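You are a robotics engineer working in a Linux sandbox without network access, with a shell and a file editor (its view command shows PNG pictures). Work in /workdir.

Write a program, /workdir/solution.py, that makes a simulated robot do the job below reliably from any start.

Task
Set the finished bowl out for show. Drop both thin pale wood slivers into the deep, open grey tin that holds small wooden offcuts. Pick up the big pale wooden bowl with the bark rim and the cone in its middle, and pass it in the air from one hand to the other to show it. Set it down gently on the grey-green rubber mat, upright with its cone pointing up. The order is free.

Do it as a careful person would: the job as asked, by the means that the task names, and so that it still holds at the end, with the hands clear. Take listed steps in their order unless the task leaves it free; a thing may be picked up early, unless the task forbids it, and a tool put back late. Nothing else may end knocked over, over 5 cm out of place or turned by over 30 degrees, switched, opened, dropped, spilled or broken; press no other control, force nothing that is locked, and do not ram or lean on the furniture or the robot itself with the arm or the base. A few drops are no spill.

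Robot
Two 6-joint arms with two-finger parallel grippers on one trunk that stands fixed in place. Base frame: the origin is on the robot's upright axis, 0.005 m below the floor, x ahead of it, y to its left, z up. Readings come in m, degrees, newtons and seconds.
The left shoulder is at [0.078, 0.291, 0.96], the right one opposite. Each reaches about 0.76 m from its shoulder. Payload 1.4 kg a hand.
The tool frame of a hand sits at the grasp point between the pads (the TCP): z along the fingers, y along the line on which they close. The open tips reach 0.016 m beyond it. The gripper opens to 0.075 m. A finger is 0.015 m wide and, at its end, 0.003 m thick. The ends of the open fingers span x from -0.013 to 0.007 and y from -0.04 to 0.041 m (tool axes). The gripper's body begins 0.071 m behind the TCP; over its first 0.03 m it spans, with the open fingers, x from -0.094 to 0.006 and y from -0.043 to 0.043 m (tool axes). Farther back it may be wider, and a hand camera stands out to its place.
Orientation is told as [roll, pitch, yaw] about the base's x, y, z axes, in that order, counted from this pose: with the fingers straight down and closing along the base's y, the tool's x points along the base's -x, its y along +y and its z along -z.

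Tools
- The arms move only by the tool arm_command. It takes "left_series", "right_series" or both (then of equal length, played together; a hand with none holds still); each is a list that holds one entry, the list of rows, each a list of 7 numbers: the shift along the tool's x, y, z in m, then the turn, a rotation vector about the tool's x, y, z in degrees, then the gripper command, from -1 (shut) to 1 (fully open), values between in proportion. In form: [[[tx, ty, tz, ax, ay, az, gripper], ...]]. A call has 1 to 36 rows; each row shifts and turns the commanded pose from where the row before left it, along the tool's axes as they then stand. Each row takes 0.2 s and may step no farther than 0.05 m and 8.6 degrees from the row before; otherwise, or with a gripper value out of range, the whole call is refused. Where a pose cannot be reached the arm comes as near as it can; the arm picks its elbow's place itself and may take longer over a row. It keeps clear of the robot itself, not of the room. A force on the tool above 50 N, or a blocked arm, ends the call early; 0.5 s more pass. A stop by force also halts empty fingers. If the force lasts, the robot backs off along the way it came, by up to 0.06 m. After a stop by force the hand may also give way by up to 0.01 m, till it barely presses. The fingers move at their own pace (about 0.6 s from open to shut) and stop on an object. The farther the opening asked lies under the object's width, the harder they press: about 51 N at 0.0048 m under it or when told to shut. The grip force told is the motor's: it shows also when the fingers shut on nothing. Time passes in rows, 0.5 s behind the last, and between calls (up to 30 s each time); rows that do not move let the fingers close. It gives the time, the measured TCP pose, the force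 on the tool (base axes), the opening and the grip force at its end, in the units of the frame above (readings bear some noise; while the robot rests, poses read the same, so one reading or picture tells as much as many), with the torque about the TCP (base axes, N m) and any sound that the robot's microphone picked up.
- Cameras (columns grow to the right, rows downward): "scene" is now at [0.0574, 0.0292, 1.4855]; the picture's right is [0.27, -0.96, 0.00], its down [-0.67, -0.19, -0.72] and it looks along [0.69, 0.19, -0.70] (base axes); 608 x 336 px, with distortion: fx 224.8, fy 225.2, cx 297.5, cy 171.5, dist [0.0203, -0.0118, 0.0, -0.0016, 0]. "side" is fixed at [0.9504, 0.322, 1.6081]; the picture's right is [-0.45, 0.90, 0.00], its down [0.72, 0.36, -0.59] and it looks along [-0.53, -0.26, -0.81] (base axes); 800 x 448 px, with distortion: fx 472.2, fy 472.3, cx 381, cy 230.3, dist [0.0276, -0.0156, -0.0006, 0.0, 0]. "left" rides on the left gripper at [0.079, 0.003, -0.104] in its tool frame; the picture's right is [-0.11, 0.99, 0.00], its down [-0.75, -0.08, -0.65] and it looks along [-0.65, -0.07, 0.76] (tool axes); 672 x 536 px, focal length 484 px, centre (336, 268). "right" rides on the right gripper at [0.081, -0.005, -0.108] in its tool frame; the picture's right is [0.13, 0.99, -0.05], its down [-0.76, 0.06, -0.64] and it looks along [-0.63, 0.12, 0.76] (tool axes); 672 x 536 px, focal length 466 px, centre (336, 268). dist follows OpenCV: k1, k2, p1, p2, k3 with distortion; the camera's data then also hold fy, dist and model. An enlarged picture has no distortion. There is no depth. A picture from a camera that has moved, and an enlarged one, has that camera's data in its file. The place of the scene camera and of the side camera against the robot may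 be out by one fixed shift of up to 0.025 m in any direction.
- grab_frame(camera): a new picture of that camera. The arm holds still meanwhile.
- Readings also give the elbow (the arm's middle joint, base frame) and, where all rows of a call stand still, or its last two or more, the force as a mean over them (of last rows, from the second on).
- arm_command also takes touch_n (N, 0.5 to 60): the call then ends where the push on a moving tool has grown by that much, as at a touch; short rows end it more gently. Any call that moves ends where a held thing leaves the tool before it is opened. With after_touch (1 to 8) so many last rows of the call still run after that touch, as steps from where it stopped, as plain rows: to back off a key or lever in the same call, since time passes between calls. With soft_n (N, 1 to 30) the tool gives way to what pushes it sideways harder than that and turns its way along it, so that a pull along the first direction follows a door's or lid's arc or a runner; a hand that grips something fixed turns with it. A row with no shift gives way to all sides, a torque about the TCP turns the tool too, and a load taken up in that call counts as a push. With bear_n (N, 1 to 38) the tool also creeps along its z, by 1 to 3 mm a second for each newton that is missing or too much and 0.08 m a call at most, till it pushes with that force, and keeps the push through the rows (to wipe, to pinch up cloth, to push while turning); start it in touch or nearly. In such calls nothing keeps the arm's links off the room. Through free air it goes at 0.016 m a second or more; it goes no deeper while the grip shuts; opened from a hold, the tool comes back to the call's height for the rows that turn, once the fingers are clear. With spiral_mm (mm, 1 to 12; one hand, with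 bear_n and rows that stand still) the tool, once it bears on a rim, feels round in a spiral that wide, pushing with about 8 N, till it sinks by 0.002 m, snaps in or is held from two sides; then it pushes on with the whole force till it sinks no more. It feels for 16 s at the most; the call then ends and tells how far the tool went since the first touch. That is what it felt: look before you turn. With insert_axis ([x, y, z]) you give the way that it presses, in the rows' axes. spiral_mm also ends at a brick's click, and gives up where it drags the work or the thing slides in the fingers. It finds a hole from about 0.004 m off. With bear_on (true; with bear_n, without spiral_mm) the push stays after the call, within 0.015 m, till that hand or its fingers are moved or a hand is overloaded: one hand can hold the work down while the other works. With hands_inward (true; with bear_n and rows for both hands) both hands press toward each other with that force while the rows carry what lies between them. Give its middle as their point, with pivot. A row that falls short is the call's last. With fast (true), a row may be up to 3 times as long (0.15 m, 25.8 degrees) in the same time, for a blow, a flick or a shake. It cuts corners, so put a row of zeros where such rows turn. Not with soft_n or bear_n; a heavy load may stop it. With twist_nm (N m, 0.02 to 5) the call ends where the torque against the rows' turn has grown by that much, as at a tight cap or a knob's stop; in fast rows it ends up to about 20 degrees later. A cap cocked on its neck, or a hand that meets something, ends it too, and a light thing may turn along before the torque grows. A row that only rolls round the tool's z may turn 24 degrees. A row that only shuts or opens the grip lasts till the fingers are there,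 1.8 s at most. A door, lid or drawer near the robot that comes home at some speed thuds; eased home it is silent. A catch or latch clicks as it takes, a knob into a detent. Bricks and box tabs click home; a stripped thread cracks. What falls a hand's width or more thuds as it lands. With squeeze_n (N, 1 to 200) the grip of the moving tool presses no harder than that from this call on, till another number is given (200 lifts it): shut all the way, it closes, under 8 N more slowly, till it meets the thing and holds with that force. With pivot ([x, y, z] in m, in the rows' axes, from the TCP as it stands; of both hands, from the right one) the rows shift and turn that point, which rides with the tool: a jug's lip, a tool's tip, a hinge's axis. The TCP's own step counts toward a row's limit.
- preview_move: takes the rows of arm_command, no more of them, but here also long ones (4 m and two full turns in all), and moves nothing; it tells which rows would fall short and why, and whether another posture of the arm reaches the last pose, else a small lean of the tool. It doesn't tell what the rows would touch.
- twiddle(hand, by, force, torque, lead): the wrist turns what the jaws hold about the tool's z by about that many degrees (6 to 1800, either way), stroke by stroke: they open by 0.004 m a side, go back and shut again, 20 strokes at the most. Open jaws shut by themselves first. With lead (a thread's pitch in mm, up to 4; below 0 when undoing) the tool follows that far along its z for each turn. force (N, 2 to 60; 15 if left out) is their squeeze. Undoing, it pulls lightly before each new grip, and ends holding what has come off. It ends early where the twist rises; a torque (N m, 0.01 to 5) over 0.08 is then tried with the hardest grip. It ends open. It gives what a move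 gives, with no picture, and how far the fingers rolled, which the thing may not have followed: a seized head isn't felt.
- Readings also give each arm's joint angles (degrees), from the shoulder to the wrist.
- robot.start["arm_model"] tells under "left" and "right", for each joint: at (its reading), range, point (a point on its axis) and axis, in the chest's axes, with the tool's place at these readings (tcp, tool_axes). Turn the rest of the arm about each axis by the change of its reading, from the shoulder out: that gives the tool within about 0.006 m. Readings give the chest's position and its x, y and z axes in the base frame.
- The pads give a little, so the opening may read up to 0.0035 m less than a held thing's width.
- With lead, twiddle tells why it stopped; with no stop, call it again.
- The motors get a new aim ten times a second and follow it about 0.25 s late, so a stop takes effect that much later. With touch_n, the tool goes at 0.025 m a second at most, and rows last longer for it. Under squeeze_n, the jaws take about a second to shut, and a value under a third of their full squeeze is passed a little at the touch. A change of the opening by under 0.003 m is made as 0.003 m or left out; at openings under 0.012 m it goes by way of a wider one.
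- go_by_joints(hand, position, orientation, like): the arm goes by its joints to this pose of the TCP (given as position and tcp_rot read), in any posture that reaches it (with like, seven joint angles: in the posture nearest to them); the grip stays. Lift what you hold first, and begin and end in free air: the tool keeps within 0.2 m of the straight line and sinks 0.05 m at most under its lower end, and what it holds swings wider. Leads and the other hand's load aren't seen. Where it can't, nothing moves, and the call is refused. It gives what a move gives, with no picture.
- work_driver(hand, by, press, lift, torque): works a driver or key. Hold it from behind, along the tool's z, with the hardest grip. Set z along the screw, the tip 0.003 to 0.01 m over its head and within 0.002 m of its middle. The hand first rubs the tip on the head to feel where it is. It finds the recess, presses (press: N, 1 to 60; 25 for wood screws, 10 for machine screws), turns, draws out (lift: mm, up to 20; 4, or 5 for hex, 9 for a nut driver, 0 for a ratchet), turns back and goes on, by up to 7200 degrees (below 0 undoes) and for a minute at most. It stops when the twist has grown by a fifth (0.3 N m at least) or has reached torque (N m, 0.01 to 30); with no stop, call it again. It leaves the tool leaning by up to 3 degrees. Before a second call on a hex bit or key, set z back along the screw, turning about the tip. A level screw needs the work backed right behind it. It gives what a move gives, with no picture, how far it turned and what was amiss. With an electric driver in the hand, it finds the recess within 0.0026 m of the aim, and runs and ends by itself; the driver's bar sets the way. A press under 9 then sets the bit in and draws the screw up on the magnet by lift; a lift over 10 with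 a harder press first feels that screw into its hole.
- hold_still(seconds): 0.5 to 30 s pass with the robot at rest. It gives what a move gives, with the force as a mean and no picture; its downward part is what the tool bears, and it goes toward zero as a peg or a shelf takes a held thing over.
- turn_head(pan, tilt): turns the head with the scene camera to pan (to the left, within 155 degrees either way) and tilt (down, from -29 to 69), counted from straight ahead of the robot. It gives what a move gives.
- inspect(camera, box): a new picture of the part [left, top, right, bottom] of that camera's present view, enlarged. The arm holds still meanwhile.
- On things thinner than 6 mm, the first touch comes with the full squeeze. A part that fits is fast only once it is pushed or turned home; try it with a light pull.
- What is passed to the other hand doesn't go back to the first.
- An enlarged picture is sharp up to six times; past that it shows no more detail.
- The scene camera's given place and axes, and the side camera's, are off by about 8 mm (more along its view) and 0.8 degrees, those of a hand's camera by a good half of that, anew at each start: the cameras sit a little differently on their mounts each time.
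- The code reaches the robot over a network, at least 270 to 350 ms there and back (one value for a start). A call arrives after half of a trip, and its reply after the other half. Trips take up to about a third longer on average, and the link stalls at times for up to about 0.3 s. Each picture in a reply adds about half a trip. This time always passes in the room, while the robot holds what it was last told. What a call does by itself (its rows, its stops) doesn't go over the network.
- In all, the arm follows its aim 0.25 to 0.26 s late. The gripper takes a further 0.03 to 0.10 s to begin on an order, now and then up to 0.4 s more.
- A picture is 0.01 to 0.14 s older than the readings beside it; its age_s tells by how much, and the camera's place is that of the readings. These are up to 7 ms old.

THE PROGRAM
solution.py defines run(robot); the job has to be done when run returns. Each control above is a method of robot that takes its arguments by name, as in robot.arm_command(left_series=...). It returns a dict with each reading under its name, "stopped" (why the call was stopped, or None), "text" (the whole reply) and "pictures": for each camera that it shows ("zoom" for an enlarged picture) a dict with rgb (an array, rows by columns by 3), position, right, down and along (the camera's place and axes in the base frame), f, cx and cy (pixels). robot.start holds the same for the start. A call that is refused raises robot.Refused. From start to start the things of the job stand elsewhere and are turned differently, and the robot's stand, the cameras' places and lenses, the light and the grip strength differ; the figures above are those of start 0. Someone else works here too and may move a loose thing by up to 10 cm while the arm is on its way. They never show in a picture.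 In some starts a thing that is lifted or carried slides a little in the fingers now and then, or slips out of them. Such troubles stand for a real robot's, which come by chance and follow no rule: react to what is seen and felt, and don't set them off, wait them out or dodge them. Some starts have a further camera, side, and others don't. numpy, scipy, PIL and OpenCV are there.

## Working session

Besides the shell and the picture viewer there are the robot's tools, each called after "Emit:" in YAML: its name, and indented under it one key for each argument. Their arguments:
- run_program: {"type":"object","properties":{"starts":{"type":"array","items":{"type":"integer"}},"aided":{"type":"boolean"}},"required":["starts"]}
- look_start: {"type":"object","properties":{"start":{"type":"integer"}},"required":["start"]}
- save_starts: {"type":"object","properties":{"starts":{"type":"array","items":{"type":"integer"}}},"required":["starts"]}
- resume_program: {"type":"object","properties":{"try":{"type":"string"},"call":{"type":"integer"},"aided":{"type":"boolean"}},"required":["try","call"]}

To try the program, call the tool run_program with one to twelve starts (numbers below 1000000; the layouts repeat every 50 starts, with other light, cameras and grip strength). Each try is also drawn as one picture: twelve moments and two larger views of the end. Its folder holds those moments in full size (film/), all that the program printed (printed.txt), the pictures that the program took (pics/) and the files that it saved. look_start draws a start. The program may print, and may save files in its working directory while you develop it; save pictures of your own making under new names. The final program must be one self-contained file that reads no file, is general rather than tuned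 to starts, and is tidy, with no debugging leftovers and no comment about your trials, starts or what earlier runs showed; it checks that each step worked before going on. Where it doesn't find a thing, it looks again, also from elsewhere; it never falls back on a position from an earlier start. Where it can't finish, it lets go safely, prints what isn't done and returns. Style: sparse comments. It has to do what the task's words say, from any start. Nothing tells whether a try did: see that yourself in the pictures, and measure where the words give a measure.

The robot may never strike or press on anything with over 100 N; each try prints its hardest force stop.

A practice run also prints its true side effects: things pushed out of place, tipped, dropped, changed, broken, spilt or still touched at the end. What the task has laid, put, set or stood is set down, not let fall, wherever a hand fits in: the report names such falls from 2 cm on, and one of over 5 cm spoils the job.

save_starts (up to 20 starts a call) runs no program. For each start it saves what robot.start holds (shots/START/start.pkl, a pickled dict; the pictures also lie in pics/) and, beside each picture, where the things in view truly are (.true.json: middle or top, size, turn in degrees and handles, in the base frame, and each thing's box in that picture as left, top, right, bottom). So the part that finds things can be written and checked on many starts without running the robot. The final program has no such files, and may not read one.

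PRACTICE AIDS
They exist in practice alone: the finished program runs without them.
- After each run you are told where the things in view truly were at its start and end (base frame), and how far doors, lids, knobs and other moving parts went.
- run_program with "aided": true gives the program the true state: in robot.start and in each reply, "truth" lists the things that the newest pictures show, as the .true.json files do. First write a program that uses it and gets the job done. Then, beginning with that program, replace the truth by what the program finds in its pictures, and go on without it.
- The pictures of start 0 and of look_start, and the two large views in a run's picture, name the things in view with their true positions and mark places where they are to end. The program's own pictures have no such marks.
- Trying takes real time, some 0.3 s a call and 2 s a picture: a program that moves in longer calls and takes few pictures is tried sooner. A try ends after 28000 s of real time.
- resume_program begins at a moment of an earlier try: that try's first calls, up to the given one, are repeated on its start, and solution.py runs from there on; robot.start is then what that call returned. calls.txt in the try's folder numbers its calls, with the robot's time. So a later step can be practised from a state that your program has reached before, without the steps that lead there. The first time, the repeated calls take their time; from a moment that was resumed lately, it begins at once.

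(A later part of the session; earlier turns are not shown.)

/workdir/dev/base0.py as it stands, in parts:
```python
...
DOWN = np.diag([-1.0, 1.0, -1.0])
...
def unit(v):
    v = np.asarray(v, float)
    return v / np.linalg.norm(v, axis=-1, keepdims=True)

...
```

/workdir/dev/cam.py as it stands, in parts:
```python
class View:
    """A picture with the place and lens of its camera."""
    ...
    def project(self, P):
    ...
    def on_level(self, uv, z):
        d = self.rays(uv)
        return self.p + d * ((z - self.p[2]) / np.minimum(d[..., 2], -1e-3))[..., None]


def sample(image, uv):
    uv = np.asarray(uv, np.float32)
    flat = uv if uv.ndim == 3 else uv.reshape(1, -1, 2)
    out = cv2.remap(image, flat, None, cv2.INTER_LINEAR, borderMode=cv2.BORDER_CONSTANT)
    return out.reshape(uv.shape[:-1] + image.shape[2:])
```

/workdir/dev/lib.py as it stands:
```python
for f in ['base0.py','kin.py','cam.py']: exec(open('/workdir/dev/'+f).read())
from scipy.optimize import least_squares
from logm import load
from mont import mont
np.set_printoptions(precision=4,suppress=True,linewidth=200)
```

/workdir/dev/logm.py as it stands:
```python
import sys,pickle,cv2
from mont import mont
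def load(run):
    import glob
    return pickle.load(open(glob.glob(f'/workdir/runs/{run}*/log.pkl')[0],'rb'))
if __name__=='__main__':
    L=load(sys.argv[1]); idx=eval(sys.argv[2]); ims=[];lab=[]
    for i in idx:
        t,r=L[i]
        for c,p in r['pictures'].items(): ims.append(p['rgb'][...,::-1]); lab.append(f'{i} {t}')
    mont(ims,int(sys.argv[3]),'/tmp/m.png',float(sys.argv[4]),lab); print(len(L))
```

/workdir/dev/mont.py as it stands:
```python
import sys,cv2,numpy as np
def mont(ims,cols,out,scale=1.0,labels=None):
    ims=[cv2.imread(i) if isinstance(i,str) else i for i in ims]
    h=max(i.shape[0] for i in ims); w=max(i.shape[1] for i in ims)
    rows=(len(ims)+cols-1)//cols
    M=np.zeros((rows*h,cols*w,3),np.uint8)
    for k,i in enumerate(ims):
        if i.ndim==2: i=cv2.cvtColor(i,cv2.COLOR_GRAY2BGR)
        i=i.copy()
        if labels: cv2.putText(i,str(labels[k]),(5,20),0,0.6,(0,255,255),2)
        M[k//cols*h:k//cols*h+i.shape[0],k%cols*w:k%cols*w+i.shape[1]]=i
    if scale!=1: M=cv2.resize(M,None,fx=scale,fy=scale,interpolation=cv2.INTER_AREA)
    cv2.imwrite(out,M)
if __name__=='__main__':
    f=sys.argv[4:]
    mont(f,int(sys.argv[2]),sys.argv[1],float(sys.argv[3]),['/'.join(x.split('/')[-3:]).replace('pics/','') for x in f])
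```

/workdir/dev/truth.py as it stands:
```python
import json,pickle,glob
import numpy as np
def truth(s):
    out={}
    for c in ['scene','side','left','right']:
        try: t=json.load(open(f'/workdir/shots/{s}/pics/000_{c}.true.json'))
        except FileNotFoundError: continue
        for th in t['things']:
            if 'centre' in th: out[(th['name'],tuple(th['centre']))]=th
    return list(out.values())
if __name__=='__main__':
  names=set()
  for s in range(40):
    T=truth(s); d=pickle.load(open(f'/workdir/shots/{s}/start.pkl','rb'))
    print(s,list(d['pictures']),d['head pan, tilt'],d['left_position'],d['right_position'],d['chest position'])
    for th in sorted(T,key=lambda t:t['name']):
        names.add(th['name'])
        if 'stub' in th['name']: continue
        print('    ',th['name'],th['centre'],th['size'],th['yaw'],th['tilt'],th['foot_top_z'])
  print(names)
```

View /tmp/m.png

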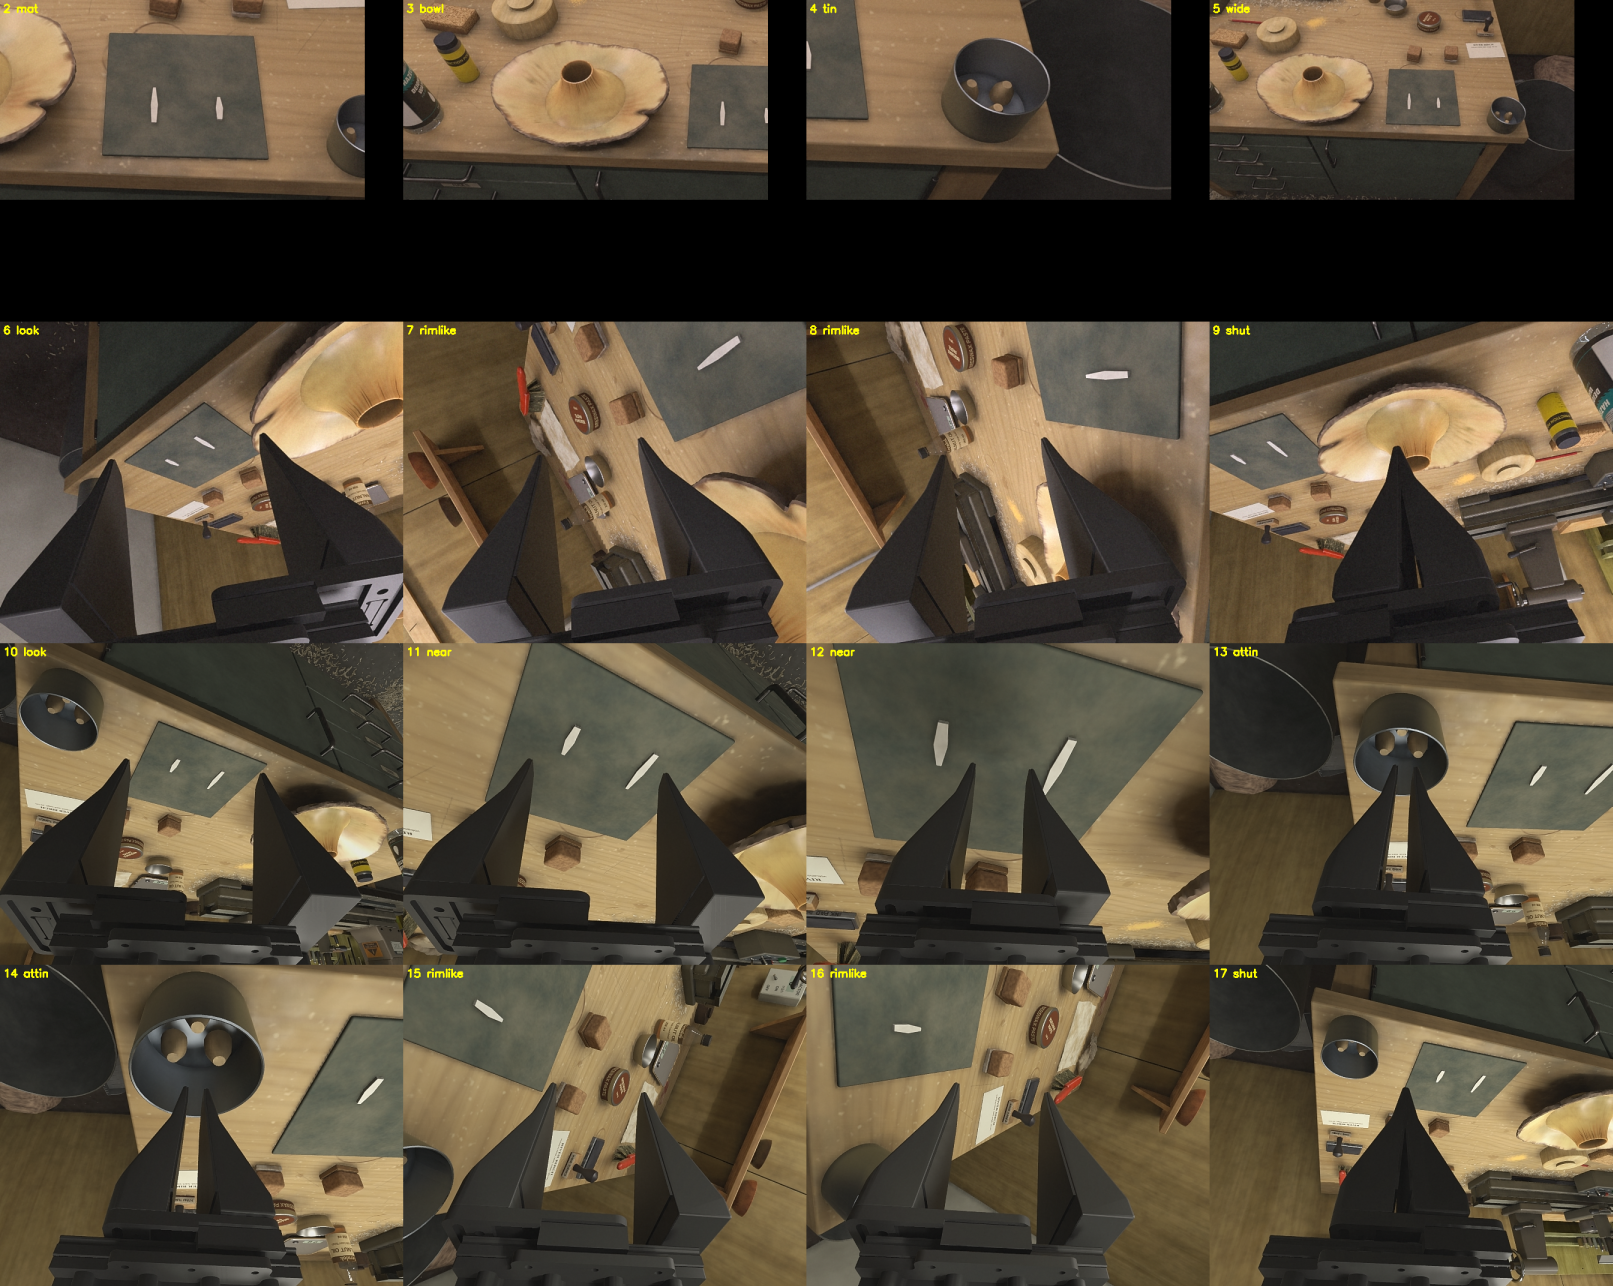

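```bash
cd /workdir/dev; cat > a4.py <<'E'
from lib import *
V=[]
def add(pic,st,h):
    v=View(pic); p=np.array(st[h+'_position']); R=Rot.from_euler('xyz',st[h+'_tcp_rot'],degrees=True).as_matrix()@DOWN
    v.p=R.T@(v.p-p); v.R=R.T@v.R; v.w=st[h+'_grip_width']; v.p0=v.p.copy(); v.im=np.log(cv2.GaussianBlur(v.rgb.astype(np.float32),(0,0),.8)[...,:2].mean(2)+20); V.append(v)
for s in range(40):
    d=pickle.load(open(f'../shots/{s}/start.pkl','rb'))
    for h in('left','right'): add(d['pictures'][h],d,h)
print('cam',np.mean([v.p for v in V],0),np.std([v.p for v in V],0),np.mean([v.R[:,2] for v in V],0),np.std([v.R[:,2] for v in V],0),min(v.f[0] for v in V),max(v.f[0] for v in V))
V=V[:30]
for s in range(1,7):
    for t,r in load(f'008_start{s}'):
        if t in('near','attin','look'):
            h=list(r['pictures'])[0]; add(r['pictures'][h],r['state'],h)
Z=np.array([.016,.011,0,-.012,-.03,-.05,-.068])
def outline(g,w,s):
    th=g[:7]; far=g[7:13]
    o=np.c_[[.003,.005,.006,.006,.006,.006,.006],s*(w/2+th),Z][::-1]; i=np.c_[np.r_[.003,far[:4]],np.full(5,s*w/2),Z[:5]]
    return np.r_[o,i]
def pts(g,w):
    P=[];T=[]
    for s in(1,-1):
        O=outline(g,w,s)
        for a,b in zip(O,O[1:]):
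            for t in(.2,.5,.8): P.append(a+(b-a)*t); T.append(s*(b-a))
    return np.array(P),unit(T)
g=np.array([.002,.003,.005,.008,.016,.026,.035,-.008,-.016,-.024,-.04,-.06,-.09])
for w in(22,12,7,4,3):
    obs=[]
    for v in V:
        P,T=pts(g,v.w); uv=v.project(P); t=unit(v.project(P+T*1e-4)-uv); n=np.c_[-t[:,1],t[:,0]]
        o=np.arange(-w,w+.1,.5); S=uv[:,None]+o[None,:,None]*n[:,None]
        G=(sample(v.im,S+n[:,None])-sample(v.im,S-n[:,None]))*(sample(v.free,S-3*n[:,None])>0); k=G.argmax(1); ok=G.max(1)>.12; E=S[np.arange(len(k)),k]
        def res(x): v.p=v.p0+x/1000; return np.r_[((v.project(P)-E)*n).sum(1)*ok,x/3]
        v.x=least_squares(res,(v.p-v.p0)*1000,loss='soft_l1').x; res(v.x); obs.append((E,n,ok)); v.n=ok.mean()
    m=np.mean([v.x for v in V if v.n>.6],0)
    for v in V: v.p=v.p-m/1000
    r=least_squares(lambda x:np.concatenate([((v.project(pts(x/1000,v.w)[0])-E)*n).sum(1)*ok for v,(E,n,ok) in zip(V,obs) if v.n>.6]+[(x-g*1000)*.1]),g*1000,loss='soft_l1'); g=r.x/1000
    print(m,np.median(abs(r.fun[r.fun!=0])),g*1000)
print(np.std([v.x for v in V if v.n>.6],0))
out=[]
for v in V[31:37]:
    im=v.rgb[...,::-1].copy()
    for s in(1,-1): cv2.polylines(im,[np.int32(v.project(outline(g,v.w,s)).round())],False,(0,0,255))
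    out.append(im[100:])
mont(out,3,'/tmp/m.png',.8)
E
python3 a4.py
```

```text
cam [ 0.0825  0.0007 -0.1044] [0.0033 0.0087 0.002 ] [-0.6042  0.0079  0.7919] [0.0409 0.0709 0.0317] 436.7 550.3
[-1.3758  0.2749  1.6068] 1.3721382663927235 [  5.1357   4.8476   6.0162   8.4117  16.2696  24.4174  34.8458  -4.1583 -15.3341 -22.1279 -33.1049 -60.     -90.    ]
[ 1.4059  0.0808 -2.787 ] 0.83398275578432 [  4.7746   4.3812   5.6045   7.897   15.8218  23.7802  31.9418 -10.075  -17.8588 -25.4567 -37.0743 -60.     -90.    ]
[-0.1096  0.1177 -0.3901] 0.6863367240320546 [  4.9278   4.4428   5.6973   7.9778  15.9211  23.918   30.4738  -8.8631 -17.542  -25.0963 -36.8663 -60.     -90.    ]
[ 0.2777  0.0374 -0.7648] 0.5804299866774285 [  4.8043   4.3722   5.6144   7.9284  15.8127  24.0231  29.2297  -9.7489 -17.9338 -25.6647 -37.3176 -60.     -90.    ]
[ 0.099   0.0322 -0.4047] 0.5289906972137586 [  4.7686   4.3617   5.6108   7.9198  15.7605  24.0636  28.6401  -9.7869 -17.9872 -25.8018 -37.3356 -60.     -90.    ]
[3.767  2.6341 4.6936]
```

View /tmp/m.png

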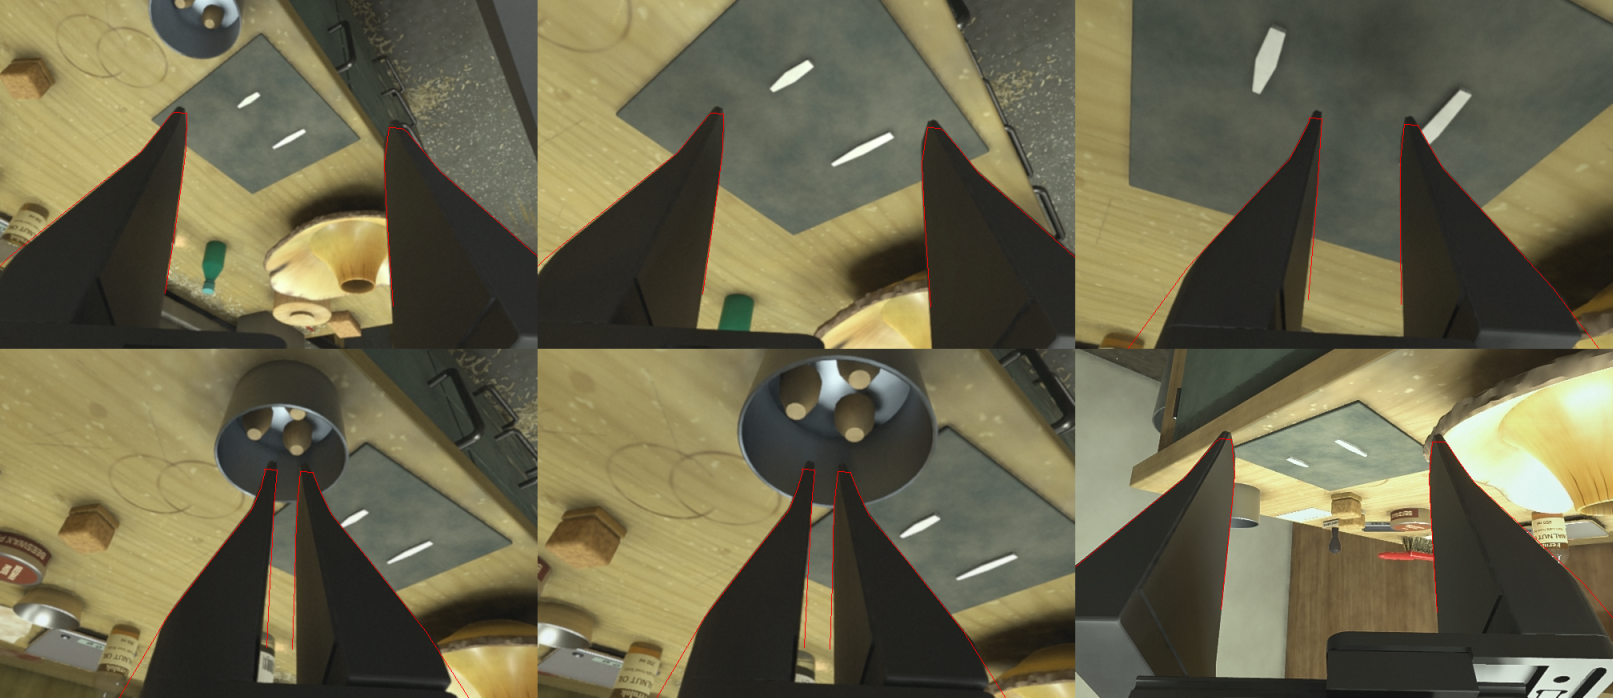

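```bash
cd /workdir/dev; python3 - <<'E'
s=open('a4.py').read()
s=s[:s.index("Z=np.array")].replace("V=V[:30]\n","")
s+='''
def outline(g,w,s):
    return np.array([[.006,s*(w/2+g[0]),-.02],[.006,s*(w/2+g[1]),-.008],[.006,s*(w/2+g[2]),.004],[g[7],s*(w/2+g[3]),.016],[g[7],s*(w/2+g[8]),.016],[g[4],s*w/2,.012],[g[5],s*w/2,.006],[g[6],s*w/2,-.003]])
def pts(g,w,ss=(1,-1)):
    P=[];T=[]
    for s in ss:
        O=outline(g,w,s)
        for a,b in zip(O,O[1:]):
            for t in(.15,.38,.62,.85): P.append(a+(b-a)*t); T.append(s*(b-a))
    return np.array(P),unit(T)
g=np.array([.012,.007,.005,.0027,-.006,-.013,-.02,.005,0.0003])
def normals(v,P,T):
    uv=v.project(P); t=unit(v.project(P+T*1e-4)-uv); return uv,np.c_[-t[:,1],t[:,0]]
for v in V:
    E=[];sc=[]
    for s in(1,-1):
        P,T=pts(g,v.w,[s]); uv,n=normals(v,P,T); D=np.mgrid[-35:36,-35:36].reshape(2,-1).T; S=uv+D[:,None]
        G=np.clip(sample(v.im,S+2*n)-sample(v.im,S-2*n),-.3,.3).mean(1); E.append(S[G.argmax()]); sc.append(G.max())
    def res(x): v.p=v.p0+x/1000; return np.r_[(v.project(pts(g,v.w)[0])-np.concatenate(E)).ravel()/5,x/3]
    r=least_squares(res,np.zeros(3)); v.n=min(sc); v.x=r.x; res(r.x)
V=[v for v in V if v.n>.18 and v.w>.07]; print(len(V))
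for w in(4,3,3,3):
    obs=[]
    for v in V:
        P,T=pts(g,v.w); uv,n=normals(v,P,T)
        o=np.arange(-w,w+.1,.25); S=uv[:,None]+o[None,:,None]*n[:,None]
        G=(sample(v.im,S+n[:,None])-sample(v.im,S-n[:,None])); k=G.argmax(1); ok=G.max(1)>.08; E=S[np.arange(len(k)),k]
        def res(x): v.p=v.p0+x/1000; return np.r_[((v.project(P)-E)*n).sum(1)*ok,x/3]
        v.x=least_squares(res,(v.p-v.p0)*1000,loss='soft_l1').x; res(v.x); obs.append((E,n,ok))
    r=least_squares(lambda x:np.concatenate([((v.project(pts(x/1000,v.w)[0])-E)*n).sum(1)*ok for v,(E,n,ok) in zip(V,obs)]+[(x-g*1000)*.1]),g*1000,loss='soft_l1'); g=r.x/1000
    print(np.mean([v.x for v in V],0),np.std([v.x for v in V],0),np.median(abs(r.fun[r.fun!=0])),g*1000)
out=[]
for v in V[::4][:16]:
    im=v.rgb[...,::-1].copy(); u=v.project(outline(g,v.w,1)); c=np.int32(u[3])-[45,15]
    im=cv2.resize(im[c[1]:c[1]+90,c[0]:c[0]+90],None,fx=2,fy=2)
    cv2.polylines(im,[np.int32(((u-c+.5)*2-.5).round())],False,(0,0,255)); out.append(im)
mont(out,8,'/tmp/m.png')
'''
open('a5.py','w').write(s)
E
python3 a5.py
```

```text
cam [ 0.0825  0.0007 -0.1044] [0.0033 0.0087 0.002 ] [-0.6042  0.0079  0.7919] [0.0409 0.0709 0.0317] 436.7 550.3
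85
[-0.1961 -0.1896 -0.5816] [3.939  2.456  4.7333] 0.40284692588532844 [ 10.8524   6.8965   4.9748   3.3793  -7.1697 -11.8664 -19.6005   5.1842   0.165 ]
[-0.1887 -0.1865 -0.6383] [3.9399 2.4611 4.7008] 0.3520616401489085 [ 10.7879   6.8888   4.9593   3.3389  -6.888  -11.8432 -19.453    5.2282   0.1497]
[-0.1829 -0.1875 -0.6595] [3.9363 2.4605 4.7007] 0.3135528260622704 [ 10.7768   6.8905   4.9617   3.3429  -6.9241 -11.7877 -19.496    5.2218   0.1748]
[-0.1788 -0.1868 -0.6808] [3.9384 2.4614 4.7017] 0.293368011641839 [ 10.77     6.8886   4.9607   3.3538  -6.8678 -11.7805 -19.4534   5.2154   0.1767]
```

View /tmp/m.png

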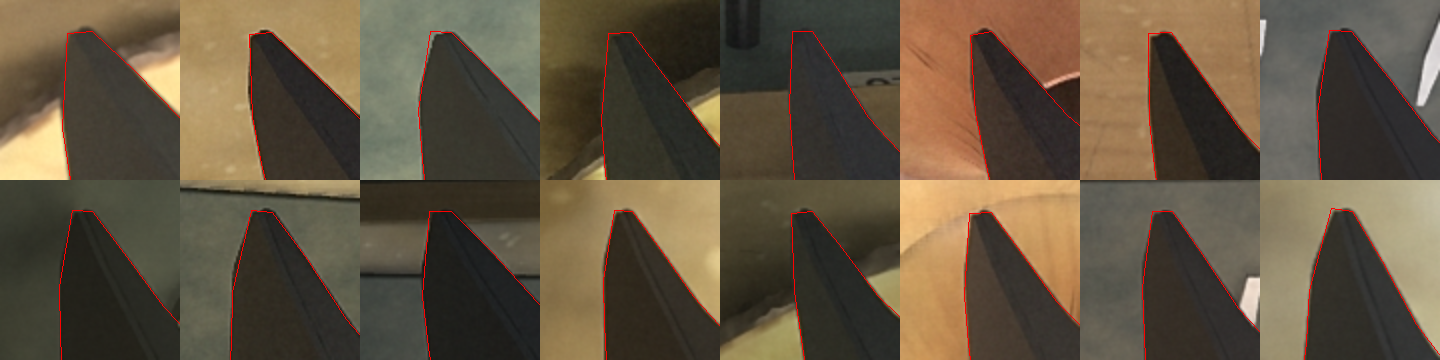

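```bash
cd /workdir/dev; cat > a6.py <<'E'
from lib import *
from truth import truth
d=pickle.load(open('../shots/0/start.pkl','rb')); v=View(d['pictures']['side'])
for z in(.87,.893): print(v.on_level(np.array([[254,76],[592,177],[612,113]]),z))
v=View(load('004')[1][1]['pictures']['scene'])
for z in(.87,.893): print(v.on_level(np.array([[300,272]]),z))
o=[]
for s in range(40):
    T=truth(s); g=lambda n:np.array([t.get('top',t.get('centre')) for t in T if t['name']==n][0])
    for t in T:
        if 'size' in t and 'centre' in t and t['name'] not in('volcano bowl','rubber mat','scrap tin','wood sliver','parted off stub','lid','polish cap'):
            for n in('volcano bowl','rubber mat','scrap tin'):
                e=(np.array(t['centre'])-g(n))[:2]
                if np.linalg.norm(e)<{'v':.33,'r':.25,'s':.16}[n[0]]: o.append(f"{n[-4:]} {t['name'][:9]} s{s} d{np.linalg.norm(e):.2f} az{np.degrees(np.arctan2(e[1],e[0])):.0f} h{t['size'][2]}")
print('; '.join(sorted(o)))
E
python3 a6.py
```

```text
[[ 0.1781 -0.4201  0.87  ]
 [ 0.146   0.4169  0.87  ]
 [-0.0791  0.4156  0.87  ]]
[[ 0.2022 -0.397   0.893 ]
 [ 0.1711  0.414   0.893 ]
 [-0.047   0.4127  0.893 ]]
[[ 0.1615 -0.0076  0.87  ]]
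[[ 0.1571 -0.0073  0.893 ]]Traceback (most recent call last):
  File "/workdir/dev/a6.py", line 13, in <module>
    e=(np.array(t['centre'])-g(n))[:2]
                             ~^^^
  File "/workdir/dev/a6.py", line 9, in <lambda>
    T=truth(s); g=lambda n:np.array([t.get('top',t.get('centre')) for t in T if t['name']==n][0])
                                    ~~~~~~~~~~~~~~~~~~~~~~~~~~~~~~~~~~~~~~~~~~~~~~~~~~~~~~~~~^^^
IndexError: list index out of range
```

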